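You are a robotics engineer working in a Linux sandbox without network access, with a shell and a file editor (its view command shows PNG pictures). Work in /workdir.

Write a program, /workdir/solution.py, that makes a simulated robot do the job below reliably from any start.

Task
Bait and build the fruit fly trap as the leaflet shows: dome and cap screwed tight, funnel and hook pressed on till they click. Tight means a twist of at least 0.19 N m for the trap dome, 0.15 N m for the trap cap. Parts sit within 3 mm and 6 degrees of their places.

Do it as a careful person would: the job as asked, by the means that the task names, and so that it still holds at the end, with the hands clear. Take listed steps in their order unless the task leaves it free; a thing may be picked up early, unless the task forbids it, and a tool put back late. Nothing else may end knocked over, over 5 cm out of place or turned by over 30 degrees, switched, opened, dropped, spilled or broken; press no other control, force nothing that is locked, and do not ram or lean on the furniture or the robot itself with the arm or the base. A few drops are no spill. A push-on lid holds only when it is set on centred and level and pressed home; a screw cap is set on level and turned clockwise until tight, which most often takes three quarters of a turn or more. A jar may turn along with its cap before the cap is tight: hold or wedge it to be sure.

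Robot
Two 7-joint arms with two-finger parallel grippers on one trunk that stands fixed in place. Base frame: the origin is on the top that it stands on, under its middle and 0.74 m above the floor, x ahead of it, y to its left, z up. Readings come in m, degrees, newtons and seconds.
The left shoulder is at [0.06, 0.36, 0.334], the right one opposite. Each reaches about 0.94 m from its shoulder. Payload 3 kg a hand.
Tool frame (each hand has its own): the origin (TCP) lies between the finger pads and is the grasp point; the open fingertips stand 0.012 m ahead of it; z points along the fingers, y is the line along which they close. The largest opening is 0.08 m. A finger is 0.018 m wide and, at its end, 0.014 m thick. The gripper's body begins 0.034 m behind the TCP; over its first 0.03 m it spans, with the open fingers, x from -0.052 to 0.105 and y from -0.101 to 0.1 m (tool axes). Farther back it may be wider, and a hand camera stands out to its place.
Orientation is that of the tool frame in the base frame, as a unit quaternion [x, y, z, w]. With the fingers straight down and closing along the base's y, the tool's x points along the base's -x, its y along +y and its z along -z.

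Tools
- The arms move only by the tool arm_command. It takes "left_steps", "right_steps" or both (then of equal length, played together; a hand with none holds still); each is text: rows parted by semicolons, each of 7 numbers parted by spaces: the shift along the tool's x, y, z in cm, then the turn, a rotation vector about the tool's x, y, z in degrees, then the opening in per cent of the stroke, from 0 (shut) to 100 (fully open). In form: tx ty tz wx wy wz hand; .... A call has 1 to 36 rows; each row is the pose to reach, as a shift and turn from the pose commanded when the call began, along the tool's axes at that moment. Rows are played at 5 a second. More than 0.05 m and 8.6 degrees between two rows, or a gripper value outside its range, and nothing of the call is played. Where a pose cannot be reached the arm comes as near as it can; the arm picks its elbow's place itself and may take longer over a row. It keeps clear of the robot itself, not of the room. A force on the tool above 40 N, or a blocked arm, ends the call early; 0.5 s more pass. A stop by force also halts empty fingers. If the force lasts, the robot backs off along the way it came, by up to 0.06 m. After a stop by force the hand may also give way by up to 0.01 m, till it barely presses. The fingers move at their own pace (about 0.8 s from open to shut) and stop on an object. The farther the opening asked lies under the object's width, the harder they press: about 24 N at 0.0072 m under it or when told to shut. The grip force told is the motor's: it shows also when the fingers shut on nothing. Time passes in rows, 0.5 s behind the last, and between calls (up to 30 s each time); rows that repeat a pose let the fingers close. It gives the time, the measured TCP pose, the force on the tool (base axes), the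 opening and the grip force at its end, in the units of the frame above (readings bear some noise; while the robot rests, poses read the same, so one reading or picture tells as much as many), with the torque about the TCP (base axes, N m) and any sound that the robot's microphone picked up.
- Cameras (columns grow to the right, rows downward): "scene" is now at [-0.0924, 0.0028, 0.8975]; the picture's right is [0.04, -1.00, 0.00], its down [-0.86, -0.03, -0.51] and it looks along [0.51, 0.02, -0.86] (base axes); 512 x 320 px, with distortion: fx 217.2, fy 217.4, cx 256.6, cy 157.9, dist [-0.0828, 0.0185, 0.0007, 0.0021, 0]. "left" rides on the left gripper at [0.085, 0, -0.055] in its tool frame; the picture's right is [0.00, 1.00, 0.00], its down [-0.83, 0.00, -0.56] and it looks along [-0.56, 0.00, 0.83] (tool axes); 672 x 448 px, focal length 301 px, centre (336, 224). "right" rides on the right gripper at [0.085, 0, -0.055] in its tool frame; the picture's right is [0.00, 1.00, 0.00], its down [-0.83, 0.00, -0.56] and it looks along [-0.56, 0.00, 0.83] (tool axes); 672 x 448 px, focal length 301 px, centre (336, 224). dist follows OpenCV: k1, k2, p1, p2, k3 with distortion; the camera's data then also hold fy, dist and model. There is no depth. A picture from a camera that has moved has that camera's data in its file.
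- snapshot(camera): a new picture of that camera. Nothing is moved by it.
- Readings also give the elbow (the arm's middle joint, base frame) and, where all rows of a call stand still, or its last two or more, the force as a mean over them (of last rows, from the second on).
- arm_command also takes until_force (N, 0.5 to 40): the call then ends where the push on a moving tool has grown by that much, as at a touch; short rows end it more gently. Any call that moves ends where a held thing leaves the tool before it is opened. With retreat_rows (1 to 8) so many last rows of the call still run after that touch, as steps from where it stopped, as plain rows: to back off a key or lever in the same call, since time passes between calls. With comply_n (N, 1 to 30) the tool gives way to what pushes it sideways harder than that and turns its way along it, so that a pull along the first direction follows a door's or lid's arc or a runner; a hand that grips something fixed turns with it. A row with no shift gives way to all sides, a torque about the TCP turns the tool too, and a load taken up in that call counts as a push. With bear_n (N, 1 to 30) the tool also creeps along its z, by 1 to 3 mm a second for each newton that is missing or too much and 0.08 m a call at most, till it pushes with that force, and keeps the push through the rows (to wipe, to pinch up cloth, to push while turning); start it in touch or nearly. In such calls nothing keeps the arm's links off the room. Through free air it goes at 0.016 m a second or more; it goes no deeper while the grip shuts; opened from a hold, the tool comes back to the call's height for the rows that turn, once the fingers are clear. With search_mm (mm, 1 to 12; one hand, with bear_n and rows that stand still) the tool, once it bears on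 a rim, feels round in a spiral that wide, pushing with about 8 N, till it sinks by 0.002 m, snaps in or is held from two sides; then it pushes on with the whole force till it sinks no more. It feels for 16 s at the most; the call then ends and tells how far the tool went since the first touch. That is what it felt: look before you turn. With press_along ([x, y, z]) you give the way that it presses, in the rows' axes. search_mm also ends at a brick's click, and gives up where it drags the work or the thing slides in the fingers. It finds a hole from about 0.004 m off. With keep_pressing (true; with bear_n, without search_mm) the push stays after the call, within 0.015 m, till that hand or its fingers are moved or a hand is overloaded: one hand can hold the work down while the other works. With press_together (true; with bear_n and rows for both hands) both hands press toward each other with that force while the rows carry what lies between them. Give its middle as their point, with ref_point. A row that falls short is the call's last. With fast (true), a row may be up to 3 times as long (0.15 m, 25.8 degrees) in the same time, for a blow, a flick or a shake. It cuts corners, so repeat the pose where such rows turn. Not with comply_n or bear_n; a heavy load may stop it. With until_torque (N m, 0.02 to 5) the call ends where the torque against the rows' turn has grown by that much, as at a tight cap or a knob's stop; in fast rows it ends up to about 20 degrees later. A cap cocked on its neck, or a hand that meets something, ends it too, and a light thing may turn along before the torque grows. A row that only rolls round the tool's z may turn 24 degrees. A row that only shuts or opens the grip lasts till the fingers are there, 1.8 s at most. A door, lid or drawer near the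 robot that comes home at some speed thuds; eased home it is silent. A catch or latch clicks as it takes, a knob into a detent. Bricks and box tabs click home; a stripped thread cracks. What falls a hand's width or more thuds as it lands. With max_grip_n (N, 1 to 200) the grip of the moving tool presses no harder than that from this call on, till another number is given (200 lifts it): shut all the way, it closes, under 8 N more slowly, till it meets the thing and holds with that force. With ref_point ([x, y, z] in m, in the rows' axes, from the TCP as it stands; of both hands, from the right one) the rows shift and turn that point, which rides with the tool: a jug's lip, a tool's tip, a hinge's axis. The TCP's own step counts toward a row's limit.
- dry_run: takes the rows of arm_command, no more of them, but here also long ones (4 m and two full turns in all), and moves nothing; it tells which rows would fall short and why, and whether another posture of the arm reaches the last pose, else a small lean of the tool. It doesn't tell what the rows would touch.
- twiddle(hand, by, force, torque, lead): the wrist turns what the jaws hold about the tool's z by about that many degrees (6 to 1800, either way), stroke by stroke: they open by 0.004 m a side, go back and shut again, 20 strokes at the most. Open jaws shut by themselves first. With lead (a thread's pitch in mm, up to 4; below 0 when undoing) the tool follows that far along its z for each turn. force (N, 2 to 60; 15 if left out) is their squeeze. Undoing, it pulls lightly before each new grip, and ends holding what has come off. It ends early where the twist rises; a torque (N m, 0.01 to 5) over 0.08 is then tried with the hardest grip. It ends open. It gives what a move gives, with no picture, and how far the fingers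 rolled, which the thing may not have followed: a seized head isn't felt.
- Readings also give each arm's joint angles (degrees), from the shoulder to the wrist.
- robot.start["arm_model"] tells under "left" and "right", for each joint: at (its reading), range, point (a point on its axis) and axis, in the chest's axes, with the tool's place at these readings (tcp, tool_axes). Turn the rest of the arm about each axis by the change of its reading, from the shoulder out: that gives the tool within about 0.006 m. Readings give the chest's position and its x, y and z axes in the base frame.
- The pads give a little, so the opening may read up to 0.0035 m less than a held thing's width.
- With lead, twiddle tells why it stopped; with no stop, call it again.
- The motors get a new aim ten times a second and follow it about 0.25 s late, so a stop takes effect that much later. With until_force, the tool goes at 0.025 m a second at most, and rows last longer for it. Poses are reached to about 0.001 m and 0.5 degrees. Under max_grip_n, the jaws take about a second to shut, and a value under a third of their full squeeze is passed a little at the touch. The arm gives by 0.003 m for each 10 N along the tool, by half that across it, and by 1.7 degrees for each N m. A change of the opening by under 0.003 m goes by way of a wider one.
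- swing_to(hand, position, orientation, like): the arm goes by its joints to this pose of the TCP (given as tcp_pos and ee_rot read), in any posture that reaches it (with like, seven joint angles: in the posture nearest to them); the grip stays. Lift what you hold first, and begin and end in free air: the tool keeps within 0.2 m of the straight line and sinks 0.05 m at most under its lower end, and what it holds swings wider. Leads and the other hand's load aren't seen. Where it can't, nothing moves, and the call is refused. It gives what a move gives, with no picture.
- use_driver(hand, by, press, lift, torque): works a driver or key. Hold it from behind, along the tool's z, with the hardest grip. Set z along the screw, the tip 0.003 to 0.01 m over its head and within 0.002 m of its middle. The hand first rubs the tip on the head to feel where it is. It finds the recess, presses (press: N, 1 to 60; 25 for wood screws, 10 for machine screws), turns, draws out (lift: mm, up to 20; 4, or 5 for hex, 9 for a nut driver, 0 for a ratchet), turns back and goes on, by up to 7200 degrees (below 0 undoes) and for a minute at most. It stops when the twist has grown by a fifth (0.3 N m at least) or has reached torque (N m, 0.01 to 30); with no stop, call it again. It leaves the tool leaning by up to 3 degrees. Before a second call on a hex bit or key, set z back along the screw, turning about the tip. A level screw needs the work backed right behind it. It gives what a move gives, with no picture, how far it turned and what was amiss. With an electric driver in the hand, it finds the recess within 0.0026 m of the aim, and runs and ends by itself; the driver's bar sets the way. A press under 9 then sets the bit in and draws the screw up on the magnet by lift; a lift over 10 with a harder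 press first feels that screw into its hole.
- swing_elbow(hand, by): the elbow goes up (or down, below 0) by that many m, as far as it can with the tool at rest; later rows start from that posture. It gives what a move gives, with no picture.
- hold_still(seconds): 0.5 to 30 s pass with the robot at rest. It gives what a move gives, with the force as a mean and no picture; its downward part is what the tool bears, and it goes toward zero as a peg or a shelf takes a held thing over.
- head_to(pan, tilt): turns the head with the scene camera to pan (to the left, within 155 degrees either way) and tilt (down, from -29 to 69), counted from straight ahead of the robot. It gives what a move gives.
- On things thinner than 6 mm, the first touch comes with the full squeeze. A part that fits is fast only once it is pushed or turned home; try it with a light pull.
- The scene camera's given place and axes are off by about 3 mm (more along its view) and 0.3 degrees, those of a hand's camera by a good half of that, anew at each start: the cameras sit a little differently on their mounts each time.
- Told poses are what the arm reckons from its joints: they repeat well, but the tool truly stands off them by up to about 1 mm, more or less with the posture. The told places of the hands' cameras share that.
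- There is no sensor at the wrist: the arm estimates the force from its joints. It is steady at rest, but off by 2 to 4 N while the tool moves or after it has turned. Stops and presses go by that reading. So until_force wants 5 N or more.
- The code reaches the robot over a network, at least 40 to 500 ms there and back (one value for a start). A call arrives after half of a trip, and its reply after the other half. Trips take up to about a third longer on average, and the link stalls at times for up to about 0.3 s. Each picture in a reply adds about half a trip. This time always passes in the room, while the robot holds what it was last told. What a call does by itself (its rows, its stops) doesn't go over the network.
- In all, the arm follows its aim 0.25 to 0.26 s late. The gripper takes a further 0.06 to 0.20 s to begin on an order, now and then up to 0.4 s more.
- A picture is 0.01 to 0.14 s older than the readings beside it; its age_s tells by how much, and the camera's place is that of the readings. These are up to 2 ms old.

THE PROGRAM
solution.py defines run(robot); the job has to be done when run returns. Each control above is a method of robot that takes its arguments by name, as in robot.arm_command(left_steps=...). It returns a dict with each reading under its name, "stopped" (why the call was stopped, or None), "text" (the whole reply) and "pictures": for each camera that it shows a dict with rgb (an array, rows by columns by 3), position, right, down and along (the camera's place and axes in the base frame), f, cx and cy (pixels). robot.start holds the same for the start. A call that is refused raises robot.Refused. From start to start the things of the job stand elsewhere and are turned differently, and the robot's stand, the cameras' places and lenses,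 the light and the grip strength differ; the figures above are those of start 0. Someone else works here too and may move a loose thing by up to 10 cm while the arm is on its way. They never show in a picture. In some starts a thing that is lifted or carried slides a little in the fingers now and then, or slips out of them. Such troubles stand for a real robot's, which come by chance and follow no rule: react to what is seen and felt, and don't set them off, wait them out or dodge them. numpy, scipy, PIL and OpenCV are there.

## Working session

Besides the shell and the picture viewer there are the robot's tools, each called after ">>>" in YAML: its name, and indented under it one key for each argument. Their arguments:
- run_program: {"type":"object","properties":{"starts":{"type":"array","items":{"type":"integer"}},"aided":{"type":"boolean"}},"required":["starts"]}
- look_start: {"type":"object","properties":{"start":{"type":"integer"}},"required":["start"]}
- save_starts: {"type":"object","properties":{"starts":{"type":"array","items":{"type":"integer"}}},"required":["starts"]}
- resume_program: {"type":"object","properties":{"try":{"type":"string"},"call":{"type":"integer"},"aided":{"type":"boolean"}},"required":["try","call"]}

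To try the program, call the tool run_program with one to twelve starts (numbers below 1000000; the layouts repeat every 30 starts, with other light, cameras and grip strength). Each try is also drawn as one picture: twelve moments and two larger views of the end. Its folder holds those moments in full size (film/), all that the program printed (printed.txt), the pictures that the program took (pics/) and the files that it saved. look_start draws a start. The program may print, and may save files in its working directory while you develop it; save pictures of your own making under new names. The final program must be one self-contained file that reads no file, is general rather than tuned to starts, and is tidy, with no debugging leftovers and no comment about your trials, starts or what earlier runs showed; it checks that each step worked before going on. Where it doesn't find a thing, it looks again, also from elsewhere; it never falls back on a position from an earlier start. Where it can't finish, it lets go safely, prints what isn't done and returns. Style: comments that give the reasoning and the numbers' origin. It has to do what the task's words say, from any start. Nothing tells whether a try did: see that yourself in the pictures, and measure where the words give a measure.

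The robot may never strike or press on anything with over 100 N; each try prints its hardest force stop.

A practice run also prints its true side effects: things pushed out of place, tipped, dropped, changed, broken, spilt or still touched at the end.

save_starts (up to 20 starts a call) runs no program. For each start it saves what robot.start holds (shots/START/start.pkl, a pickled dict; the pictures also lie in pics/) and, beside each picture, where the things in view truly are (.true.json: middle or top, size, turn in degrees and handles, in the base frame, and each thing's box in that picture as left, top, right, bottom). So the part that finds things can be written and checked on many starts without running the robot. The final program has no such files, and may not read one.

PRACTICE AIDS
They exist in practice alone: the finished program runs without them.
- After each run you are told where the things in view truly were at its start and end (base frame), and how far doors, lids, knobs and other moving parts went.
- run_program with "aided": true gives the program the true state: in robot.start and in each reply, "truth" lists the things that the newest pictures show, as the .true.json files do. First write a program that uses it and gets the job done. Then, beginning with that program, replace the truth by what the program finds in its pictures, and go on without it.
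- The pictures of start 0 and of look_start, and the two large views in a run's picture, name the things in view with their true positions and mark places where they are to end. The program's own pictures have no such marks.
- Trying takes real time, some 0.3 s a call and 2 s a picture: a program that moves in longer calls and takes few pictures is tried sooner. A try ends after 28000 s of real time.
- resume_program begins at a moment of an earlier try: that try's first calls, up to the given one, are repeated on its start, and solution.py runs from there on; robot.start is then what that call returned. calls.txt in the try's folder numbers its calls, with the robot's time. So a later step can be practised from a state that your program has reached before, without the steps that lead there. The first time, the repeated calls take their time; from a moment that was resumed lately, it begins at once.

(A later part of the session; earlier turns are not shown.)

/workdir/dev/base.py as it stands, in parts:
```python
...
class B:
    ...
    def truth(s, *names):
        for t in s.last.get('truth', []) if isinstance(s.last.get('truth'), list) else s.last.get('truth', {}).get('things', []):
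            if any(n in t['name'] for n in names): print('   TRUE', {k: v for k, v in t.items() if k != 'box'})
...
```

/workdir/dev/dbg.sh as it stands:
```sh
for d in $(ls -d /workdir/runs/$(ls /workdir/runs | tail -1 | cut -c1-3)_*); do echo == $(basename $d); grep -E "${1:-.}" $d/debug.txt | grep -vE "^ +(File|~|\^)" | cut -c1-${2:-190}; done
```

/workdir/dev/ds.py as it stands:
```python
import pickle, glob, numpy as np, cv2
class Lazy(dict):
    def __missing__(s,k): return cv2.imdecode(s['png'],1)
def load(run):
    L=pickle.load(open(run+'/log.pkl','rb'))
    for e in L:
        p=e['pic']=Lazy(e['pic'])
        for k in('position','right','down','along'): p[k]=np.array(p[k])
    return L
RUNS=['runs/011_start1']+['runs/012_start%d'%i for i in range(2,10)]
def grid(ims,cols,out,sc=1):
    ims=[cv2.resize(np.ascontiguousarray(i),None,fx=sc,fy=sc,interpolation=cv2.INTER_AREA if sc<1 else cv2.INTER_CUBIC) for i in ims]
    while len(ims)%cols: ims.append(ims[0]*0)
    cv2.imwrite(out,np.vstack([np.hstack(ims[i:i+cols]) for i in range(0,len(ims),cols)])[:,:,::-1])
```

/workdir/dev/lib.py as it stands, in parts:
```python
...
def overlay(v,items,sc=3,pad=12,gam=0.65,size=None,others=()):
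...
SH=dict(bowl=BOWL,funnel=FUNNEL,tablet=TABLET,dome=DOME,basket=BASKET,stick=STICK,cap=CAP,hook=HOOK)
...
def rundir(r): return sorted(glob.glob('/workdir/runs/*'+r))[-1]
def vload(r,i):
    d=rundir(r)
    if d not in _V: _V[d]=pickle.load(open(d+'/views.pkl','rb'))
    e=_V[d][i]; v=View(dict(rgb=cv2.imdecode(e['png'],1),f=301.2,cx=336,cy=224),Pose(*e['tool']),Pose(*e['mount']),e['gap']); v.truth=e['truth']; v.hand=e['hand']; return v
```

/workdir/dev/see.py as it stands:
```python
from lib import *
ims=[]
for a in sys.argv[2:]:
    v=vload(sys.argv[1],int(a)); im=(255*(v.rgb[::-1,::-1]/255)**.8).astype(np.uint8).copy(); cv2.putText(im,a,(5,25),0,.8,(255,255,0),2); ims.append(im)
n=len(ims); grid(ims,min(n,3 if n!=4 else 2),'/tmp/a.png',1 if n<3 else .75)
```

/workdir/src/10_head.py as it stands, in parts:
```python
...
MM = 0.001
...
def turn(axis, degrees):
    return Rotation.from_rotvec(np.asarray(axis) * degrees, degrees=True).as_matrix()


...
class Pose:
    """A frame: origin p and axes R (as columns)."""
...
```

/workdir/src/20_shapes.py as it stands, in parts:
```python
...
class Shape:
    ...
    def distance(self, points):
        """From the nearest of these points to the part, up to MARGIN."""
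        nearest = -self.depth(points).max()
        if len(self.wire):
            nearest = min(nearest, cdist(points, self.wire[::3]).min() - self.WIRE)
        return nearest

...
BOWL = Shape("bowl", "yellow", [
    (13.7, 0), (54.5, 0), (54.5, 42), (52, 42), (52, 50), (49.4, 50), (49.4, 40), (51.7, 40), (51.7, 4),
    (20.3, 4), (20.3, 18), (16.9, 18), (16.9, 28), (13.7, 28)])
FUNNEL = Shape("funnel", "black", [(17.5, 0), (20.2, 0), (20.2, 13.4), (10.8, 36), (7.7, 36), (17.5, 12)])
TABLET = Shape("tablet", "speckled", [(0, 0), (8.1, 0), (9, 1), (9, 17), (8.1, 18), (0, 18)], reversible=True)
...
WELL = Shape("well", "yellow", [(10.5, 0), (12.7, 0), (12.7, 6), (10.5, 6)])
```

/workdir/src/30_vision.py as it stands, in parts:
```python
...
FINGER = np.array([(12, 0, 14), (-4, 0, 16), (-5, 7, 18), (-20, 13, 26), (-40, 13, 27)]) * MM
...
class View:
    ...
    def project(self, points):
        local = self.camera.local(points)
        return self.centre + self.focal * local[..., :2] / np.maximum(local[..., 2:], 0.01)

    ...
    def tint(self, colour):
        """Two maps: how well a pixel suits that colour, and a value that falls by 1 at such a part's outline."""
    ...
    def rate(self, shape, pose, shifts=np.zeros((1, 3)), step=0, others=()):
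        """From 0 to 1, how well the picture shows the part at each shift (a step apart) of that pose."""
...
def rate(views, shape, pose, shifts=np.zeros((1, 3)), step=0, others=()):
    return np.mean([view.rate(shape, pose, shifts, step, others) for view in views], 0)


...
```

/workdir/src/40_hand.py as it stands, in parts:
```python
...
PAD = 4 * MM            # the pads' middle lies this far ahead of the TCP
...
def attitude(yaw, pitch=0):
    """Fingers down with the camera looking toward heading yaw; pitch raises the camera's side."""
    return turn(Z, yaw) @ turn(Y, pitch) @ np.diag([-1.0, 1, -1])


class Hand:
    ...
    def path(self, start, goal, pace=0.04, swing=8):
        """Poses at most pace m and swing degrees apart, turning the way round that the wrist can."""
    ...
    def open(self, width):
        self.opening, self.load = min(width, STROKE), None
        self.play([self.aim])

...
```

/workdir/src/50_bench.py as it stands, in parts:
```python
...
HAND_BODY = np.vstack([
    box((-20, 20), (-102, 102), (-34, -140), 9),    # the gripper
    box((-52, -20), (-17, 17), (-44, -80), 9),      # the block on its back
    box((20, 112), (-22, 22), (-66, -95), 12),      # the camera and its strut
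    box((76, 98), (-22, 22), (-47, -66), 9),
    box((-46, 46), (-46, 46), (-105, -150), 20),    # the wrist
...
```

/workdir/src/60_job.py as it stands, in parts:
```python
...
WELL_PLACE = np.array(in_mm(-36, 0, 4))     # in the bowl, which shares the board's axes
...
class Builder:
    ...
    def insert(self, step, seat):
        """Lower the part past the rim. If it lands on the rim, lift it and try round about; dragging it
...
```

>>> run_program:
  starts: [10,11,12,13,14,15]
  aided: true

```text
start 10: the program ran to its end; ended at 475 s after 280 calls; force stops 0; side effects: none; picture: runs/018_start10/film.png
truly, at the start (base frame, m): yeast tablet middle [0.405, 0.2, 0.017], turned -90.0 degrees; lure basket middle [0.305, -0.11, 0.033], turned -90.0 degrees; lure stick middle [0.405, -0.11, 0.031], turned -90.0 degrees; entry funnel middle [0.305, 0.2, 0.026], turned -90.0 degrees; trap dome middle [0.385, 0.33, 0.052], turned -90.0 degrees; trap cap middle [0.325, -0.21, 0.027], turned -90.0 degrees; hanging hook middle [0.425, -0.23, 0.051], turned -90.0 degrees; fly trap leaflet middle [0.648, 0.002, 0.133], turned -90.0 degrees; trap bowl middle [0.345, 0.04, 0.033], turned -90.0 degrees; fly trap board middle [0.345, 0.04, 0.01], turned -90.0 degrees; orange t-shirt middle [0.644, 0.674, 0.05], its own corners (two of the hem, then the upper outer ends) [[0.741, 0.631, 0.006], [0.709, 0.649, 0.005], [0.74, 0.714, 0.034], [0.739, 0.7, 0.008]], the middle of its top edge [0.587, 0.694, 0.085], 12% lying open; laundry tub middle [0.639, 0.68, 0.04], turned -90.0 degrees
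truly, at the end (base frame, m): yeast tablet middle [0.308, 0.04, 0.021], turned -77.0 degrees; entry funnel middle [0.345, 0.039, 0.044], turned -91.0 degrees; trap dome middle [0.345, 0.039, 0.094], turned -1.0 degrees; trap cap middle [0.345, 0.039, 0.147], turned 180.0 degrees; hanging hook middle [0.425, -0.23, 0.051], turned -90.0 degrees; trap bowl middle [0.345, 0.039, 0.033], turned -91.0 degrees; fly trap board middle [0.345, 0.04, 0.01], turned -90.0 degrees; folded orange t-shirt middle [0.344, 0.658, 0.029], turned -89.0 degrees; fly trap leaflet middle [0.648, 0.002, 0.133], turned -90.0 degrees; folded orange t-shirt middle [0.338, 0.663, 0.01], turned -91.0 degrees; orange t-shirt middle [0.644, 0.674, 0.05], its own corners (two of the hem, then the upper outer ends) [[0.741, 0.631, 0.006], [0.709, 0.649, 0.005], [0.74, 0.714, 0.034], [0.739, 0.7, 0.008]], the middle of its top edge [0.587, 0.694, 0.085], 12% lying open; laundry tub middle [0.639, 0.68, 0.04], turned -90.0 degrees
CRASH self.pick(step):
       ~~~~~~~~~^^^^^^
  File "solution.py", line 935, in pick
    tool, opening = self.plan_grasp(step, pose)
    ^^^^^^^^^^^^^
TypeError: cannot unpack non-iterable NoneType object

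start 11: the program ran to its end; ended at 464 s after 267 calls; force stops 0; side effects: none; picture: runs/018_start11/film.png
truly, at the start (base frame, m): yeast tablet middle [0.405, 0.2, 0.017], turned -90.0 degrees; lure basket middle [0.305, -0.11, 0.033], turned -90.0 degrees; lure stick middle [0.405, -0.11, 0.031], turned -90.0 degrees; entry funnel middle [0.305, 0.2, 0.026], turned -90.0 degrees; trap dome middle [0.385, 0.33, 0.052], turned -90.0 degrees; trap cap middle [0.325, -0.21, 0.027], turned -90.0 degrees; hanging hook middle [0.425, -0.23, 0.051], turned -90.0 degrees; fly trap leaflet middle [0.643, 0.043, 0.133], turned -91.0 degrees; trap bowl middle [0.345, 0.04, 0.033], turned -90.0 degrees; fly trap board middle [0.345, 0.04, 0.01], turned -90.0 degrees
truly, at the end (base frame, m): yeast tablet middle [0.31, 0.04, 0.021], turned -70.0 degrees; entry funnel middle [0.346, 0.041, 0.044], turned -89.0 degrees; trap dome middle [0.345, 0.041, 0.094], turned 0.0 degrees; trap cap middle [0.345, 0.041, 0.147], turned 165.0 degrees; hanging hook middle [0.425, -0.23, 0.051], turned -90.0 degrees; trap bowl middle [0.345, 0.041, 0.033], turned -91.0 degrees; fly trap board middle [0.345, 0.04, 0.01], turned -90.0 degrees; folded orange t-shirt middle [0.343, 0.658, 0.029], turned -89.0 degrees; folded orange t-shirt middle [0.337, 0.663, 0.01], turned -91.0 degrees; fly trap leaflet middle [0.643, 0.043, 0.133], turned -91.0 degrees; orange t-shirt middle [0.643, 0.674, 0.05], its own corners (two of the hem, then the upper outer ends) [[0.74, 0.632, 0.006], [0.709, 0.65, 0.005], [0.74, 0.714, 0.034], [0.739, 0.7, 0.008]], the middle of its top edge [0.587, 0.695, 0.085], 12% lying open; laundry tub middle [0.639, 0.68, 0.04],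 turned -90.0 degrees
CRASH  ~~~~~~~~^^^^^^
  File "solution.py", line 1075, in fit
    if self.pick(step):
       ~~~~~~~~~^^^^^^
  File "solution.py", line 916, in pick
    raise Mishap("no grasp")
<run_path>.Mishap: no grasp

start 12: the program ran to its end; ended at 513 s after 294 calls; force stops 0; side effects: none; picture: runs/018_start12/film.png
truly, at the start (base frame, m): yeast tablet middle [0.405, 0.2, 0.017], turned -90.0 degrees; lure basket middle [0.305, -0.11, 0.033], turned -90.0 degrees; lure stick middle [0.405, -0.11, 0.031], turned -90.0 degrees; entry funnel middle [0.305, 0.2, 0.026], turned -90.0 degrees; trap dome middle [0.385, 0.33, 0.052], turned -90.0 degrees; trap cap middle [0.325, -0.21, 0.027], turned -90.0 degrees; hanging hook middle [0.425, -0.23, 0.051], turned -90.0 degrees; fly trap leaflet middle [0.639, 0.032, 0.133], turned -91.0 degrees; trap bowl middle [0.345, 0.04, 0.033], turned -90.0 degrees; fly trap board middle [0.345, 0.04, 0.01], turned -90.0 degrees; orange t-shirt middle [0.643, 0.674, 0.05], its own corners (two of the hem, then the upper outer ends) [[0.74, 0.632, 0.006], [0.709, 0.65, 0.005], [0.74, 0.714, 0.034], [0.739, 0.7, 0.008]], the middle of its top edge [0.587, 0.695, 0.085], 12% lying open
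truly, at the end (base frame, m): yeast tablet middle [0.307, 0.041, 0.021], turned -75.0 degrees; entry funnel middle [0.345, 0.041, 0.044], turned -90.0 degrees; trap dome middle [0.345, 0.041, 0.094], turned 0.0 degrees; trap cap middle [0.345, 0.041, 0.147], turned 179.0 degrees; hanging hook middle [0.425, -0.23, 0.051], turned -90.0 degrees; trap bowl middle [0.345, 0.041, 0.033], turned -91.0 degrees; folded orange t-shirt middle [0.343, 0.658, 0.029], turned -89.0 degrees; fly trap board middle [0.345, 0.04, 0.01], turned -90.0 degrees; folded orange t-shirt middle [0.337, 0.663, 0.01], turned -91.0 degrees; fly trap leaflet middle [0.639, 0.032, 0.133], turned -91.0 degrees; orange t-shirt middle [0.643, 0.674, 0.05], its own corners (two of the hem, then the upper outer ends) [[0.74, 0.632, 0.006], [0.709, 0.65, 0.005], [0.74, 0.714, 0.034], [0.739, 0.7, 0.008]], the middle of its top edge [0.587, 0.695, 0.085], 12% lying open; laundry tub middle [0.639, 0.68, 0.04], turned -90.0 degrees
CRASH self.pick(step):
       ~~~~~~~~~^^^^^^
  File "solution.py", line 935, in pick
    tool, opening = self.plan_grasp(step, pose)
    ^^^^^^^^^^^^^
TypeError: cannot unpack non-iterable NoneType object

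start 13: the program ran to its end; ended at 532 s after 297 calls; force stops 0; side effects: none; picture: runs/018_start13/film.png
truly, at the start (base frame, m): lure basket middle [0.305, -0.11, 0.033], turned -90.0 degrees; lure stick middle [0.405, -0.11, 0.031], turned -90.0 degrees; entry funnel middle [0.305, 0.2, 0.026], turned -90.0 degrees; trap dome middle [0.385, 0.33, 0.052], turned -90.0 degrees; trap cap middle [0.325, -0.21, 0.027], turned -90.0 degrees; hanging hook middle [0.425, -0.23, 0.051], turned -90.0 degrees; fly trap leaflet middle [0.639, 0.038, 0.133], turned -90.0 degrees; trap bowl middle [0.345, 0.04, 0.033], turned -90.0 degrees; fly trap board middle [0.345, 0.04, 0.01], turned -90.0 degrees
truly, at the end (base frame, m): yeast tablet middle [0.309, 0.039, 0.021], turned -77.0 degrees; entry funnel middle [0.345, 0.039, 0.044], turned -90.0 degrees; trap dome middle [0.345, 0.039, 0.094], turned 0.0 degrees; trap cap middle [0.345, 0.039, 0.147], turned -180.0 degrees; hanging hook middle [0.345, 0.039, 0.197], turned -91.0 degrees; folded orange t-shirt middle [0.344, 0.658, 0.029], turned -89.0 degrees; folded orange t-shirt middle [0.338, 0.663, 0.01], turned -91.0 degrees; orange t-shirt middle [0.644, 0.674, 0.05], its own corners (two of the hem, then the upper outer ends) [[0.741, 0.631, 0.006], [0.709, 0.649, 0.005], [0.74, 0.714, 0.034], [0.739, 0.7, 0.008]], the middle of its top edge [0.587, 0.694, 0.085], 12% lying open; laundry tub middle [0.639, 0.68, 0.04], turned -90.0 degrees

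start 14: the program ran to its end; ended at 486 s after 273 calls; force stops 0; side effects: none; picture: runs/018_start14/film.png
truly, at the start (base frame, m): lure basket middle [0.305, -0.11, 0.033], turned -90.0 degrees; lure stick middle [0.405, -0.11, 0.031], turned -90.0 degrees; entry funnel middle [0.305, 0.2, 0.026], turned -90.0 degrees; trap dome middle [0.385, 0.33, 0.052], turned -90.0 degrees; trap cap middle [0.325, -0.21, 0.027], turned -90.0 degrees; hanging hook middle [0.425, -0.23, 0.051], turned -90.0 degrees; fly trap leaflet middle [0.642, -0.051, 0.133], turned -90.0 degrees
truly, at the end (base frame, m): yeast tablet middle [0.31, 0.04, 0.021], turned -74.0 degrees; entry funnel middle [0.345, 0.041, 0.044], turned -90.0 degrees; trap dome middle [0.345, 0.041, 0.094], turned -1.0 degrees; trap cap middle [0.345, 0.041, 0.147], turned 179.0 degrees; hanging hook middle [0.425, -0.23, 0.051], turned -90.0 degrees; fly trap leaflet middle [0.642, -0.051, 0.133], turned -90.0 degrees; trap bowl middle [0.345, 0.041, 0.033], turned -91.0 degrees; fly trap board middle [0.345, 0.04, 0.01], turned -90.0 degrees; folded orange t-shirt middle [0.343, 0.658, 0.029], turned -89.0 degrees; folded orange t-shirt middle [0.337, 0.663, 0.01], turned -91.0 degrees; orange t-shirt middle [0.643, 0.674, 0.05], its own corners (two of the hem, then the upper outer ends) [[0.74, 0.632, 0.006], [0.709, 0.65, 0.005], [0.74, 0.714, 0.034], [0.739, 0.7, 0.008]], the middle of its top edge [0.587, 0.695, 0.085], 12% lying open; laundry tub middle [0.639, 0.68, 0.04], turned -90.0 degrees
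CRASH  ~~~~~~~~^^^^^^
  File "solution.py", line 1075, in fit
    if self.pick(step):
       ~~~~~~~~~^^^^^^
  File "solution.py", line 916, in pick
    raise Mishap("no grasp")
<run_path>.Mishap: no grasp

start 15: the program ran to its end; ended at 518 s after 287 calls; force stops 0; side effects: none; picture: runs/018_start15/film.png
truly, at the start (base frame, m): yeast tablet middle [0.405, 0.2, 0.017], turned -90.0 degrees; lure basket middle [0.305, -0.11, 0.033], turned -90.0 degrees; lure stick middle [0.405, -0.11, 0.031], turned -90.0 degrees; entry funnel middle [0.305, 0.2, 0.026], turned -90.0 degrees; trap dome middle [0.385, 0.33, 0.052], turned -90.0 degrees; trap cap middle [0.325, -0.21, 0.027], turned -90.0 degrees; hanging hook middle [0.425, -0.23, 0.051], turned -90.0 degrees; fly trap leaflet middle [0.645, 0.044, 0.133], turned -90.0 degrees; trap bowl middle [0.345, 0.04, 0.033], turned -90.0 degrees; fly trap board middle [0.345, 0.04, 0.01], turned -90.0 degrees; orange t-shirt middle [0.643, 0.674, 0.05], its own corners (two of the hem, then the upper outer ends) [[0.74, 0.632, 0.006], [0.709, 0.65, 0.005], [0.74, 0.714, 0.034], [0.739, 0.7, 0.008]], the middle of its top edge [0.587, 0.695, 0.085], 12% lying open; laundry tub middle [0.639, 0.68, 0.04], turned -90.0 degrees
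truly, at the end (base frame, m): yeast tablet middle [0.31, 0.042, 0.021], turned -77.0 degrees; entry funnel middle [0.345, 0.041, 0.044], turned -91.0 degrees; trap dome middle [0.345, 0.041, 0.094], turned 0.0 degrees; trap cap middle [0.345, 0.041, 0.147], turned 176.0 degrees; hanging hook middle [0.425, -0.23, 0.051], turned -90.0 degrees; trap bowl middle [0.345, 0.041, 0.033], turned -90.0 degrees; folded orange t-shirt middle [0.343, 0.658, 0.029], turned -89.0 degrees; fly trap board middle [0.345, 0.04, 0.01], turned -90.0 degrees; folded orange t-shirt middle [0.337, 0.663, 0.01], turned -91.0 degrees; fly trap leaflet middle [0.645, 0.044, 0.133], turned -90.0 degrees; orange t-shirt middle [0.643, 0.674, 0.05], its own corners (two of the hem, then the upper outer ends) [[0.74, 0.632, 0.006], [0.709, 0.65, 0.005], [0.74, 0.714, 0.034], [0.739, 0.7, 0.008]], the middle of its top edge [0.587, 0.695, 0.085], 12% lying open; laundry tub middle [0.639, 0.68, 0.04], turned -90.0 degrees
CRASH self.pick(step):
       ~~~~~~~~~^^^^^^
  File "solution.py", line 935, in pick
    tool, opening = self.plan_grasp(step, pose)
    ^^^^^^^^^^^^^
TypeError: cannot unpack non-iterable NoneType object
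```

```bash
cd /workdir && sh dev/dbg.sh "MOVED|!|hook|well" 150; for p in funnel tablet dome basket stick cap; do grep -h "verify $p" runs/018*/debug.txt | cut -d' ' -f5- ; done; for r in runs/018*; do grep screw $r/debug.txt | awk '{printf "%s:%s ",$5,$6}'; echo; grep down $r/debug.txt | awk '{printf "%s:%s ",substr($5,1,1),$6}'; echo; done; grep -h held runs/018*/debug.txt | cut -d' ' -f5- | sed 's/\[[^]]*\]//' | sort
```

```text
== 018_start10
16 v4 46s well -0.80 0.61
280 v43 475s over hook 0.71 [ 424.6 -229.3   10. ] ERR[-0.4  0.7 -0.3]
== 018_start11
16 v4 45s well -0.00 0.64
68 v12 124s   ! ['heard: pop']
267 v43 464s over hook 0.70 [ 425.4 -229.3   10. ] ERR[ 0.4  0.7 -0.3]
== 018_start12
16 v4 46s well -1.20 0.68
294 v44 513s over hook 0.79 [ 425.5 -229.2   10. ] ERR[ 0.5  0.8 -0.3]
== 018_start13
16 v4 47s well -1.20 0.66
273 v41 490s over hook 0.73 [ 425.1 -229.6   10. ] ERR[ 0.1  0.4 -0.3]
277 v42 496s at hook 0.76 [ 425.2 -229.9   10. ] ERR[ 0.2  0.1 -0.3] False
282 v43 506s held hook 0.69 [344.6  39.6 179.1] ERR[-0.3  0.7 -1.2] [0.3 0.5 0. ] 0.70 [0.4 0.7 0.1] 0.63
296 v45 526s verify hook 0.68 [344.9  39.1 156.9] ERR[-0.3 -0.2  0.6] [ 0.2 -0.3  0.9] [ 0.6  0.1 -0.8] 0.46
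== 018_start14
16 v4 47s well -0.40 0.62
273 v44 486s over hook 0.81 [ 425.1 -229.    10. ] ERR[ 0.1  1.  -0.3]
== 018_start15
16 v4 47s well -1.20 0.67
287 v42 518s over hook 0.78 [ 425.1 -229.6   10. ] ERR[ 0.1  0.4 -0.3]
funnel 0.43 [345.9  40.   26.2] ERR[ 0.6 -0.1  0.2] [ 0.9 -0.   0.2] [0.2 0.  0.4] 0.96
funnel 0.58 [345.2  40.2  25.8] ERR[-0.   0.2 -0.2] [ 0.   0.3 -0.2] [ 0.2 -0.  -0.3] 0.68
funnel 0.59 [346.3  40.4  26.2] ERR[1.  0.3 0.2] [0.6 0.2 0.2] [ 0.2 -0.   0.3] 0.87
funnel 0.50 [344.6  40.5  26.4] ERR[-0.6  0.4  0.4] [-0.3  0.2  0.4] [ 0.2 -0.   0.5] 0.72
funnel 0.54 [345.9  40.   25.7] ERR[ 0.6 -0.1 -0.3] [ 0.6 -0.2 -0.3] [ 0.3  0.2 -0.3] 0.88
funnel 0.52 [344.9  41.3  26.2] ERR[-0.3  0.2  0.2] [-0.   1.1  0.2] [0.2 0.1 0.2] 0.56
tablet 0.37 [310.2  37.2   4.1] tilt 3 ERR[ 2.5 -2.5 -7.9] [ 0.5 -3.2 -7.9] [ 0.2 -2.9 -7.8] 2.62
tablet 0.50 [311.   41.7   8.6] tilt 2 ERR[ 0.7  0.6 -3.4] [ 2.   1.5 -3.4] [ 1.5  1.5 -3.5] 2.23
tablet 0.29 [306.7  40.3  13.1] tilt 6 ERR[-0.5 -0.2  1.1] [-3.4 -0.9  1.1] [-3.5 -1.3  1.2] 5.80
tablet 0.41 [310.3  41.4   5.4] tilt 9 ERR[ 0.8 -0.9 -6.7] [ 1.9  0.2 -6.6] [ 1.7  0.1 -6.5] 8.78
tablet 0.47 [309.6  42.    8.8] tilt 5 ERR[ 0.1  1.5 -3.2] [ 0.1  2.  -3.2] [-0.3  2.5 -3.3] 4.70
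tablet 0.47 [310.5  40.1   5.8] tilt 4 ERR[ 1.2 -2.  -6.2] [ 1.8 -1.9 -6.2] [ 1.2 -2.6 -6.1] 4.41
dome 0.57 [345.3  39.8  50.5] ERR[ 0.2 -0.3  0.4] [-0.   0.3  0.5] [ 0.1 -0.1 -0.4] 0.18
dome 0.61 [345.2  40.2  50.1] ERR[ 0.2  0.1 -0. ] [-0.1 -0.1  0.1] [ 0.3 -0.1 -0.5] 0.15
dome 0.65 [345.1  40.7  50.3] ERR[ 0.2 -0.3  0.2] [-0.1  0.3  0.3] [ 0.2  0.1 -0.6] 0.07
dome 0.63 [344.6  40.1  50.2] ERR[-0.2  0.2  0.1] [-0.6 -0.2  0.2] [ 0.2  0.  -0.7] 0.24
dome 0.64 [345.1  40.2  50.2] ERR[0.2 0.2 0.1] [-0.5  0.7  0.2] [ 0.3 -0.3 -0.4] 0.18
dome 0.62 [345.6  40.8  50.1] ERR[ 0.5 -0.2 -0. ] [-0.3  0.4  0.1] [ 0.   0.1 -0.5] 0.10
basket 0.77 [346.6  39.6  99.9] ERR[ 0.2 -0.4 -0.1] [ 1.5  0.  -0.1] [ 1.3 -0.1 -0.9] 0.92
basket 0.79 [346.   40.4 100.4] ERR[0.7 0.4 0.4] [0.8 0.4 0.4] [1.  0.3 0.4] 0.59
basket 0.79 [346.2  40.3 100.8] ERR[-0.2 -0.6  0.8] [ 1.  -0.3  0.8] [ 1.  -0.7  0.4] 0.84
basket 0.80 [345.8  40.  100.7] ERR[0.4 0.1 0.7] [ 0.9 -0.2  0.7] [1.1 0.  0.3] 0.98
basket 0.79 [345.9  39.9 100.7] ERR[0.6 0.1 0.7] [ 0.6 -0.2  0.7] [ 1.  -0.8  0.3] 0.75
basket 0.79 [346.7  40.3 100.2] tilt 1 ERR[ 0.4 -0.3  0.2] [ 1.2 -0.4  0.2] [ 1.4 -0.5 -0.2] 1.17
stick 0.89 [349.1  38.6 104.2] tilt 3 ERR[ 1.  -0.8 -0.4] [ 3.3 -1.   0.2] [ 2.  -0.7  0.6] 3.34
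stick 0.92 [346.1  41.5 104.5] tilt 1 ERR[ 0.6  0.4 -0. ] [0.7 1.  0.5] [0.2 0.9 0.6] 1.41
stick 0.95 [345.5  39.6 105. ] ERR[ 0.3 -0.3  0.4] [ 0.  -0.9  1. ] [-0.8 -0.4 -0.1] 0.69
stick 0.94 [345.1  37.7 105.1] ERR[-0.   0.1  0.6] [ 0.1 -2.5  1.1] [ 0.1 -1.5  0.2] 0.97
stick 0.97 [346.7  40.7 104.6] tilt 2 ERR[0.2 0.3 0.1] [1.3 0.4 0.6] [0.9 0.5 0.2] 1.62
stick 0.91 [349.4  40.7 104.3] tilt 4 ERR[ 1.1 -0.8 -0.2] [ 3.4 -0.4  0.3] [ 2.1 -0.3  0.4] 3.58
cap 0.77 [345.5  39.2 128.3] ERR[0.4 0.2 0.3] [-0.2 -0.2  0.3] [-0.6 -0.1 -0.9] 0.50
cap 0.84 [345.1  40.9 128.3] ERR[ 0.1 -0.1  0.3] [-0.5  0.6  0.3] [-0.7 -0.2  0.4] 0.03
cap 0.83 [345.1  40.6 128. ] ERR[ 0.1 -0.5  0. ] [-0.5  0.1  0. ] [-1.1  0.3  0.3] 0.40
cap 0.84 [344.8  39.6 128.5] ERR[-0.2  0.6  0.5] [-0.2 -0.1  0.5] [-0.4  0.7  0.2] 0.08
cap 0.81 [345.1  40.8 128.5] ERR[ 0.1 -0.2  0.5] [-0.7  0.7  0.5] [-0.4 -0.6  0.4] 0.17
cap 0.81 [345.2  40.8 128.4] ERR[ 0.1 -0.2  0.4] [-0.9  0.   0.4] [-0.7 -0.4  0.1] 0.40
95:0.05 190:-0.05 285:0.28 310:0.44 95:0.07 190:0.04 285:-0.03 380:-0.06 475:0.40 500:0.38 
F:18.50 F:7.72 F:45.40 F:92.90 F:110.90 F:124.30 
95:0.17 190:-0.08 285:0.30 310:0.45 95:-0.01 190:0.10 285:-0.02 380:-0.09 475:0.45 500:0.30 
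F:18.30 F:7.30 T:45.30 F:92.80 F:110.90 F:124.58 
95:0.00 190:0.01 285:0.17 335:0.49 360:0.40 95:0.01 190:-0.05 285:-0.01 380:0.00 475:0.25 500:0.36 
T:26.30 T:26.40 T:25.80 F:19.50 F:8.51 F:7.41 T:45.10 F:93.58 F:110.90 F:124.10 
95:0.05 190:0.05 285:0.18 335:0.34 360:0.32 95:-0.04 190:-0.02 285:0.06 380:-0.05 475:0.22 525:0.37 550:0.40 
F:18.29 F:7.41 F:45.20 F:93.12 F:111.00 F:124.30 F:148.20 
95:0.05 190:-0.10 285:0.15 335:0.55 360:0.35 95:0.05 190:0.00 285:-0.11 380:0.02 475:0.33 500:0.32 
F:18.40 T:7.69 T:45.30 F:93.20 F:111.60 F:124.00 
95:0.13 190:0.03 285:0.30 310:0.59 95:0.01 190:-0.12 285:0.07 380:-0.06 475:0.01 525:0.33 550:0.38 
T:27.10 T:27.20 T:26.30 T:19.60 F:7.23 T:45.50 F:93.10 F:111.30 F:124.46 
basket 0.43  ERR[-2.  -0.1  4.6] [-1.5 -0.5  0. ] 0.82 [ 0.4  0.2 -5.2] 0.19
basket 0.77  ERR[-0.9 -0.8  0.4] [-0.4 -0.3  0. ] 0.82 [ 0.9  0.1 -0.8] 0.46
basket 0.79  ERR[-0.8 -0.7  0.1] ttilt 1 [0.4 0.2 0. ] 0.82 [ 1.7  0.7 -0.6] 0.75
basket 0.79  ERR[-0.8 -1.1  0.8] ttilt 1 [0.6 0.1 0. ] 0.88 [ 1.7  0.5 -0.5] 0.36
basket 0.87  ERR[-0.1 -0.1 -0.5] [ 0.3 -0.4  0. ] 0.87 [ 0.5 -0.3  0.1] 0.30
basket 0.88  ERR[0.  0.2 0.3] [ 0. -0.  0.] 0.87 [ 0.1 -0.  -0.1] 0.01
cap 0.61  ERR[-0.6 -0.3 -0.2] ttilt 1 [-0.4 -0.   0. ] 0.78 [ 0.7 -0.  -1. ] 0.34
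cap 0.72  ERR[-0.2 -0.4 -0.6] [ 0.3 -0.3  0. ] 0.73 [ 1.3 -0.3 -0.5] 0.59
cap 0.74  ERR[-0.7 -0.   0.3] [-1.  -0.2  0. ] 0.82 [ 0.2 -0.2 -0.9] 0.01
cap 0.78  ERR[ 0.3 -0.6  0. ] [-0.2 -0.2  0. ] 0.79 [ 0.5 -0.3 -0.2] 0.57
cap 0.78  ERR[-0.9  0.6 -0.4] [0.2 0.1 0. ] 0.80 [ 1.   0.1 -0.4] 0.39
cap 0.80  ERR[-1.1 -0.  -0.6] [ 0.4 -0.   0. ] 0.80 [ 1.2  0.  -0.3] 0.39
dome 0.38  ERR[0.2 0.2 0.6] [0.1 0.1 0. ] 0.43 [ 0.8  0.1 -0.9] 0.33
dome 0.42  ERR[ 0.7 -0.3 -0.1] [ 0.1 -0.4  0. ] 0.43 [ 0.3 -0.4 -0.2] 0.06
dome 0.42  ERR[0.5 0.1 0.3] [ 0.1 -0.1  0. ] 0.43 [ 0.5 -0.1 -0.3] 0.29
dome 0.43  ERR[-0.3  0.   0.2] [ 0.1 -0.3  0. ] 0.43 [ 0.  -0.3 -0.2] 0.24
dome 0.44  ERR[ 0.3  0.  -0.2] [ 0.  -0.1  0. ] 0.45 [ 0.2 -0.1 -0.2] 0.23
dome 0.47  ERR[ 0.3  0.6 -0.1] [ 0.  -0.1  0. ] 0.47 [ 0.3 -0.1 -0.2] 0.35
funnel 0.56  ERR[-1.3 -1.4 -0.1] [-0.8 -0.9  0. ] 0.81 [ 0.9  0.7 -0.9] 0.19
funnel 0.71  ERR[-0.3 -0.7 -0.1] [0.  0.1 0. ] 0.79 [ 1.   1.1 -0.6] 0.15
funnel 0.73  ERR[-0.8 -1.2  0.2] [-0.7 -0.7  0. ] 0.75 [-0.2 -0.2 -0.6] 3.11
funnel 0.74  ERR[ 0.4 -0.7 -0.1] [-0.2 -0.5  0. ] 0.80 [ 0.4  0.2 -0.4] 0.28
funnel 0.79  ERR[ 0.2 -0.  -0.6] [0.5 0.5 0. ] 0.79 [ 0.4  0.4 -0. ] 0.38
funnel 0.80  ERR[-0.8  0.5 -1. ] ttilt 1 [0.7 1.2 0. ] 0.83 [ 0.9  1.5 -0.2] 0.33
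hook 0.69  ERR[-0.3  0.7 -1.2] [0.3 0.5 0. ] 0.70 [0.4 0.7 0.1] 0.63
stick 0.73  ERR[-0.4 -0.3 -0.1] [-0.2 -0.2  0. ] 0.76 [ 0.3 -0.2 -0.6] 0.16
stick 0.77  ERR[-0.5  0.3  0.1] ttilt 1 [-0.1 -0.1  0. ] 0.79 [ 1.  -0.4 -2.6] 6.02
stick 0.79  ERR[-0.7 -0.2  0.4] ttilt 1 [ 0.8 -0.7  0. ] 0.81 [ 1.6 -0.7 -0.8] 0.21
stick 0.88  ERR[-0.8 -0.2  0.4] ttilt 1 [ 0.2 -0.2  0. ] 0.90 [ 1.4 -0.5 -1.1] 0.23
stick 0.90  ERR[-0.4 -0.3  0.4] [-0.2  0.   0. ] 0.89 [ 0.4 -0.1 -0.7] 0.46
stick 0.90  ERR[-0.6 -0.5 -0.5] ttilt 1 [0.2 0.  0. ] 0.91 [ 0.7 -0.1 -0.7] 0.54
tablet 0.44  ERR[ 0.1  0.1 -0.2] [ 0.1 -0.1  0. ] 0.74 [ 2.5 -0.2 -2.1] 24.00
tablet 0.46  ERR[-0.  -0.1 -0.4] [ 0.2 -0.1  0. ] 0.41 [-0.  -0.  -0.8] 5.24
tablet 0.46  ERR[-1.4  0.7  1.2] [-0.7  0.   0. ] 0.74 [ 2.2 -0.2 -2.9] 22.63
tablet 0.62  ERR[-0.6  0.2 -0.8] ttilt 1 [ 0.1 -0.1  0. ] 0.77 [ 1.6 -0.4 -0.4] 24.42
tablet 0.70  ERR[-0.5 -0.  -0.5] ttilt 1 [ 0.2 -0.   0. ] 0.75 [ 1.5 -0.5 -0.2] 23.34
tablet 0.74  ERR[-0.6  0.1 -0.5] [ 0.1 -0.2  0. ] 0.70 [-0.2 -0.1 -2.9] 18.59
```

```bash
cd /workdir && sed -n 1,22p runs/018_start11/debug.txt | cut -c1-170; sed -n 64,74p runs/018_start11/calls.txt | cut -c1-220; cd dev; python see.py 018_start11 12 13 14 8 9 43
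```

```text
16 v4 45s well -0.00 0.64
16 v4 45s guide bowl 0.83 [345.1  39.9   8. ] ERR[ 0.2 -0.1  0. ]
19 v5 50s over funnel 0.59 [305.4 200.2   8. ] ERR[0.4 0.2 0. ]
25 v6 59s at funnel 0.59 [304.9 199.6   8. ] ERR[-0.1 -0.4  0. ] False
29 v7 66s held funnel 0.79 [345.2  40.9  76.4] ERR[ 0.2 -0.  -0.6] [0.5 0.5 0. ] 0.79 [ 0.4  0.4 -0. ] 0.38
36 v7 77s down False 18.30 False
37 v7 78s press 17.50 True
45 v9 89s verify funnel 0.58 [345.2  40.2  25.8] ERR[-0.   0.2 -0.2] [ 0.   0.3 -0.2] [ 0.2 -0.  -0.3] 0.68
45 v9 89s guide bowl 0.81 [345.   40.2   8.1] ERR[-0.   0.2  0.1]
48 v10 94s over tablet 0.66 [405.1 199.9   8. ] ERR[ 0.1 -0.1  0. ]
54 v11 101s at tablet 0.62 [404.7 199.7   8. ] ERR[-0.3 -0.3  0. ] False
58 v12 109s held tablet 0.46 [309.   40.   75.6] ERR[-0.  -0.1 -0.4] [ 0.2 -0.1  0. ] 0.41 [-0.  -0.  -0.8] 5.24
66 v12 121s down False 7.30 False
68 v12 124s   ! ['heard: pop']
74 v14 133s verify tablet 0.50 [311.   41.7   8.6] tilt 2 ERR[ 0.7  0.6 -3.4] [ 2.   1.5 -3.4] [ 1.5  1.5 -3.5] 2.23
83 v17 156s guide bowl 0.81 [345.5  40.4   8. ] ERR[-0.6  0.4  0. ]
86 v18 160s over dome 0.59 [385.  329.7   8. ] ERR[ 0.  -0.3 -0.1]
92 v19 168s at dome 0.45 [385.4 329.6   8. ] ERR[ 0.4 -0.4 -0.1] False
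96 v20 176s held dome 0.44 [346.3  40.2  74.9] ERR[ 0.3  0.  -0.2] [ 0.  -0.1  0. ] 0.45 [ 0.2 -0.1 -0.2] 0.23
104 v20 186s down True 45.30 False
108 v20 194s screw 95 0.17 [-1.   0.8  3.4]
114 v20 206s screw 190 -0.08 [0.2 0.1 0.1]
64 119.0 s arm_command
65 119.9 s arm_command
66 121.1 s arm_command
67 122.4 s arm_command
68 124.3 s arm_command
69 125.3 s arm_command
70 126.9 s arm_command
71 129.9 s arm_command
72 129.9 s snapshot
73 133.4 s arm_command
74 133.5 s snapshot
```

View /tmp/a.png

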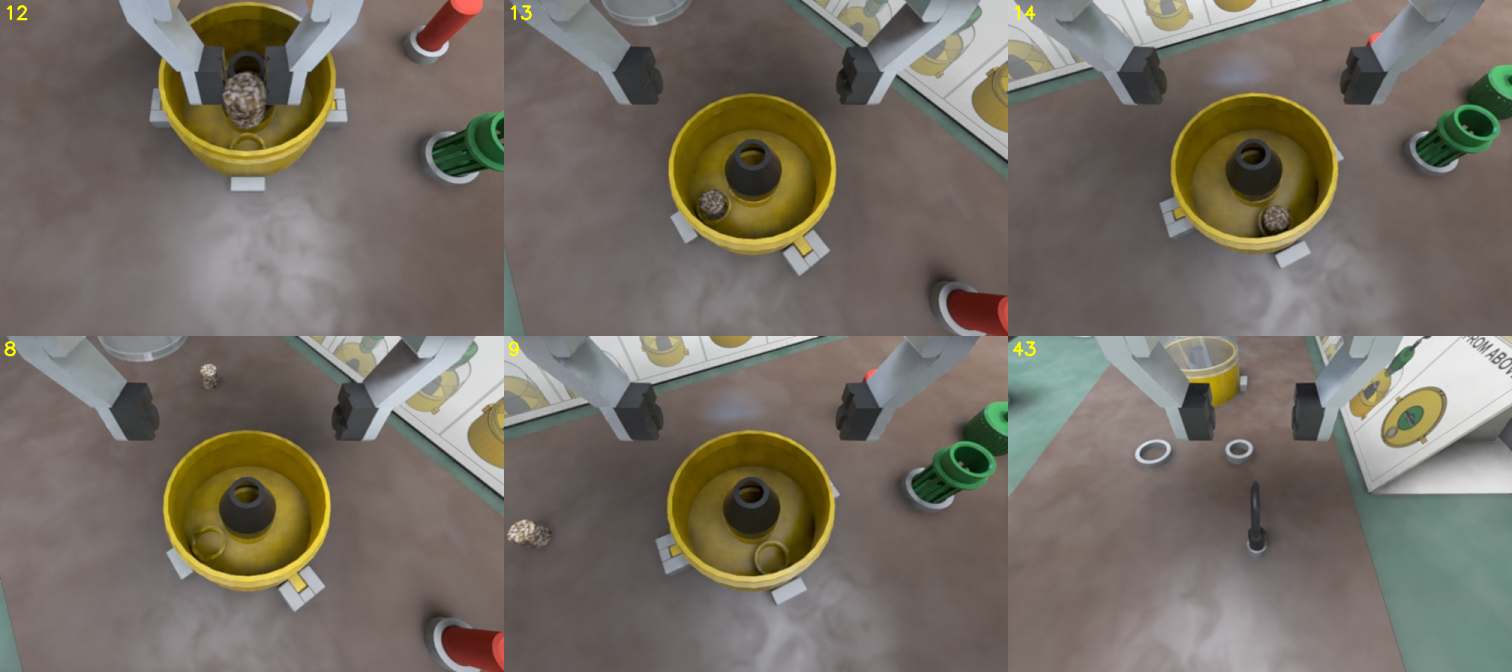

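```bash
cd /workdir/dev && cat > c1.py <<'E'
from lib import *
def fingers(opening,w=9.2):
    rows = np.linspace(12 * MM, -34 * MM, 93)
    inner, outer = (np.interp(-rows, -FINGER[:, 0], FINGER[:, k]) for k in (1, 2))
    return np.array([(x * w * MM, (opening / 2 + y), z) for z, a, b in zip(rows, inner, outer) for y in np.linspace(a, b, 6) for x in (-1, -0.5, 0, 0.5, 1)])
for rel in (7.5,):
 for grip in (18.5,20.5,22):
  for pitch in (0,10,15,20,25,30):
    out=[]
    for off in (0,2,3.5,5,6.5):
        R=attitude(0,pitch); T=Pose(np.array([-36,0,rel+grip])*MM-R@(Z*PAD+X*off*MM),R)
        f=min(FUNNEL.distance((T@Pose(-Z*b))(fingers(17.3*MM))-Z*18*MM) for b in (0,))
        w=min(BOWL.distance((T+Z*u)(fingers(20.6*MM if u==0 else 17.3*MM))[:,:]*1) for u in np.arange(0,.04,.002))
        P=T(fingers(20.6*MM)); P=P[np.hypot(P[:,0],P[:,1])>.035]; w0=BOWL.distance(P)
        wd=min(BOWL.distance((lambda P:P[np.hypot(P[:,0],P[:,1])>.035])((T+Z*u)(fingers(17.3*MM)))) for u in np.arange(0,.04,.002))
        b=min(BOWL.distance(T(HAND_BODY)),FUNNEL.distance(T(HAND_BODY)-Z*18*MM))
        out.append('%4.1f/%4.1f/%4.1f/%3.0f'%(f/MM,w0/MM,wd/MM,b/MM))
    print(rel,grip,pitch,' | '.join(out))
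E
python c1.py; python - <<'E'
import sys; sys.path.insert(0,'/workdir/dev')
from lib import *
ims=[]
for r,i in (('018_start10',12),('018_start11',12),('018_start13',12),('018_start11',11)):
    v=vload(r,i); c=v.project(v.tool(Z*PAD)).astype(int); im=v.rgb[c[1]-70:c[1]+70,c[0]-90:c[0]+90][::-1,::-1]; ims.append((255*(im/255)**.6).astype(np.uint8))
grid(ims,2,'/tmp/a.png',3.5)
E
```

```text
7.5 18.5 0  8.0/-1.5/-1.7/ 12 |  6.0/-1.5/-1.5/ 11 |  4.5/-1.5/-1.5/ 10 |  3.2/-1.5/-1.5/ 10 |  1.8/-1.5/-1.5/ 10
7.5 18.5 10  6.8/-1.5/-1.5/  6 |  4.8/-1.5/-1.5/  6 |  3.5/-1.5/-1.2/  5 |  2.0/-1.2/-0.5/  5 |  0.8/-0.8/ 0.5/  5
7.5 18.5 15  6.2/-1.5/-1.5/  4 |  4.5/-1.5/-1.2/  3 |  3.0/-1.0/ 0.2/  3 |  1.8/-0.2/ 1.0/  4 |  0.5/ 0.8/ 2.0/  3
7.5 18.5 20  5.8/-1.5/-1.5/  2 |  4.0/-0.8/-1.5/  3 |  2.8/ 0.5/-0.2/  2 |  1.5/ 1.2/ 1.2/  2 |  0.2/ 2.2/ 2.5/  2
7.5 18.5 25  5.5/-1.5/-1.5/  1 |  3.8/-0.5/-1.5/  0 |  2.5/ 1.0/-0.8/  0 |  1.2/ 2.2/ 0.8/  1 | -0.2/ 3.5/ 2.0/  0
7.5 18.5 30  5.2/-1.5/-1.5/  0 |  3.8/-0.8/-1.5/  0 |  2.5/ 0.8/-1.0/  0 |  1.2/ 1.8/ 0.2/ -0 | -0.2/ 3.0/ 1.5/ -0
7.5 20.5 0  8.0/-1.7/-1.7/ 13 |  6.0/-1.5/-1.5/ 13 |  4.5/-1.5/-1.5/ 12 |  3.2/-1.5/-1.5/ 12 |  1.8/-1.5/-1.5/ 12
7.5 20.5 10  7.0/-1.5/-1.5/  8 |  5.1/-1.5/-1.5/  8 |  3.8/-1.5/-1.0/  7 |  2.3/-1.0/ 0.2/  7 |  1.0/-0.2/ 1.0/  7
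7.5 20.5 15  6.3/-1.5/-1.5/  6 |  4.5/-1.5/-1.2/  5 |  3.1/-0.8/ 0.5/  5 |  1.8/ 0.4/ 1.5/  5 |  0.5/ 1.2/ 2.5/  5
7.5 20.5 20  5.8/-1.5/-1.5/  3 |  4.0/-0.5/-1.5/  4 |  2.8/ 0.8/-0.2/  3 |  1.5/ 1.5/ 1.2/  3 |  0.2/ 2.5/ 2.5/  3
7.5 20.5 25  5.5/-1.5/-1.5/  2 |  3.8/-0.5/-1.5/  2 |  2.5/ 1.0/-0.8/  2 |  1.2/ 2.2/ 0.8/  2 | -0.2/ 3.5/ 2.0/  1
7.5 20.5 30  5.2/-1.5/-1.5/  1 |  3.8/-0.8/-1.5/  1 |  2.5/ 0.8/-1.0/  0 |  1.2/ 1.8/ 0.2/  0 | -0.2/ 3.0/ 1.5/  0
7.5 22 0  8.0/-1.5/-1.7/ 15 |  6.0/-1.5/-1.5/ 14 |  4.5/-1.5/-1.5/ 14 |  3.2/-1.5/-1.5/ 14 |  1.8/-1.5/-1.2/ 14
7.5 22 10  7.3/-1.5/-1.5/ 10 |  5.3/-1.5/-1.5/  9 |  4.0/-1.5/-0.8/  9 |  2.5/-0.8/ 0.5/  9 |  1.2/ 0.4/ 1.5/  9
7.5 22 15  6.7/-1.2/-1.5/  7 |  4.9/-1.2/-1.2/  7 |  3.5/-0.5/ 0.5/  6 |  2.0/ 0.7/ 1.8/  6 |  0.8/ 1.5/ 2.7/  6
7.5 22 20  6.1/-1.5/-1.5/  5 |  4.3/-0.2/-1.5/  5 |  2.9/ 1.0/-0.2/  4 |  1.5/ 1.8/ 1.2/  4 |  0.2/ 2.7/ 2.5/  4
7.5 22 25  5.6/-1.5/-1.5/  3 |  3.8/-0.5/-1.5/  3 |  2.5/ 1.0/-0.8/  2 |  1.2/ 2.2/ 0.8/  2 | -0.2/ 3.5/ 2.0/  2
7.5 22 30  5.2/-1.5/-1.5/  2 |  3.8/-0.8/-1.5/  2 |  2.5/ 0.8/-1.0/  1 |  1.2/ 1.8/ 0.2/  0 | -0.2/ 3.0/ 1.5/  0
```

View /tmp/a.png

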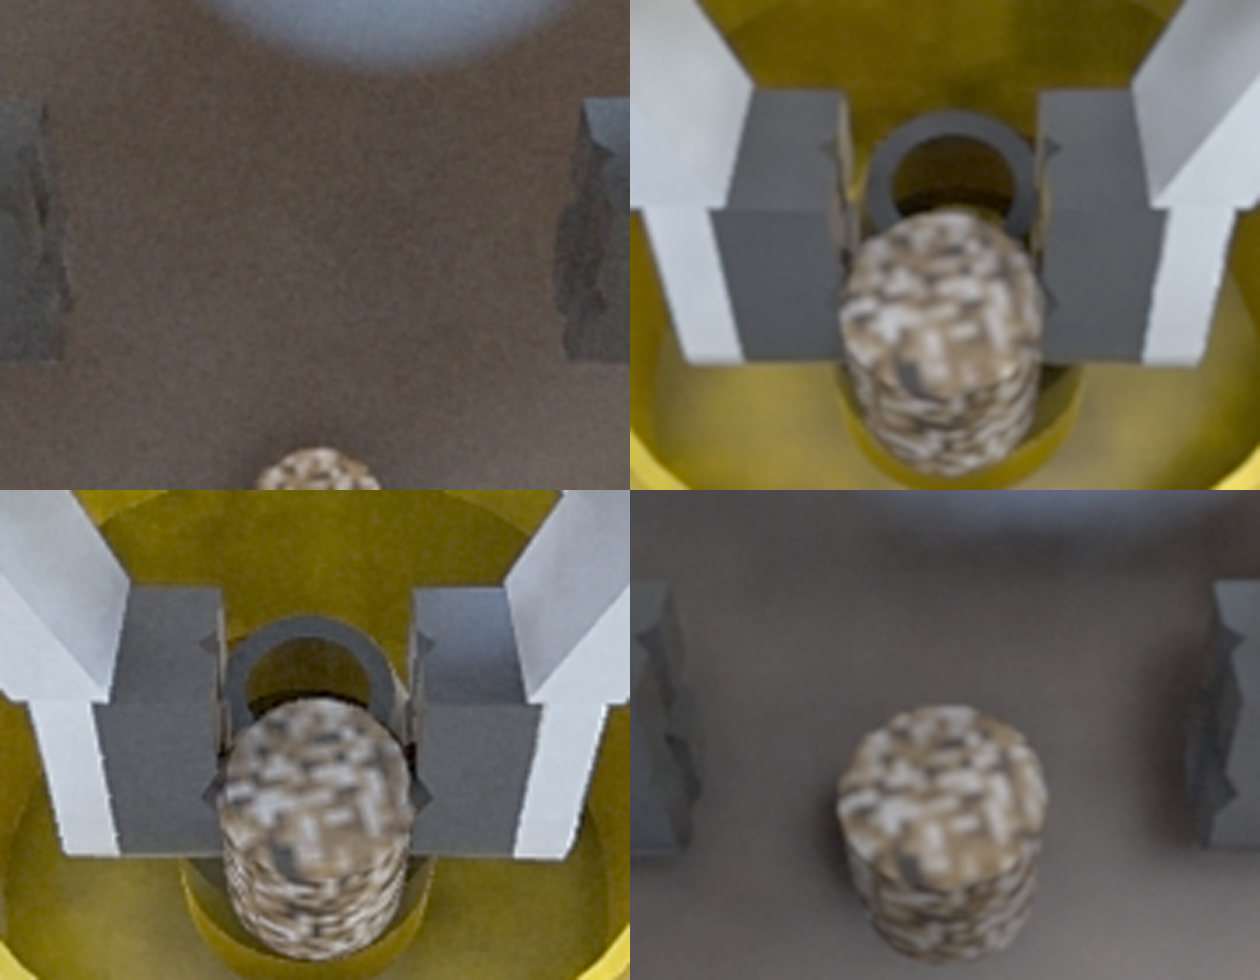

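```bash
cd /workdir/dev && cat >> lib.py <<'E'
NAMES = dict(bowl='trap bowl', funnel='entry funnel', tablet='yeast tablet', dome='trap dome', basket='lure basket', stick='lure stick', cap='trap cap', hook='hanging hook')
def tp(v,n):
    t=v.truth[NAMES[n]]; return Pose(np.array(t['centre'])-SH[n].middle,turn(Z,t['yaw']+180))
def vidx(r,pat):
    import re
    return [int(l.split()[1][1:]) for l in open(rundir(r)+'/debug.txt') if re.search(pat,l)]
def crop(v,p,im,r,n=220):
    c=v.project(p); A=np.array([[n/2/r,0,n/2-n/2/r*c[0]],[0,n/2/r,n/2-n/2/r*c[1]]]); im=cv2.warpAffine(np.ascontiguousarray(im),A,(n,n))
    if im.ndim==2: im=np.dstack([(im.clip(0,1)*255).astype(np.uint8)]*3)
    return im[::-1,::-1].copy()
E
cat > t1.py <<'E'
from lib import *
ims=[]
for s in (10,12,13,15):
    r='018_start%d'%s; i=vidx(r,'verify tablet')[0]; V=[vload(r,i-1),vload(r,i)]; T=tp(V[1],'tablet'); B=tp(V[1],'bowl')
    O=[(BOWL,B),(FUNNEL,tp(V[1],'funnel')),(WELL,B@Pose(WELL_PLACE))]
    print(s,[round(float(v.rate(TABLET,T,others=O)[0]),2) for v in V])
    h=vload(r,vidx(r,'held tablet')[0])
    for v,P,o in ((V[0],T,O),(V[1],T,O),(h,tp(h,'tablet'),[])):
        ims+=[overlay(v,[(TABLET,P)],size=220,others=o),crop(v,P(TABLET.middle),v.tint('speckled')[...,0],35 if o else 50)]
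grid(ims,6,'/tmp/a.png')
E
python t1.py
```

```text
10 [0.14, 0.25]
12 [0.22, 0.34]
13 [0.06, 0.24]
15 [0.24, 0.25]
```

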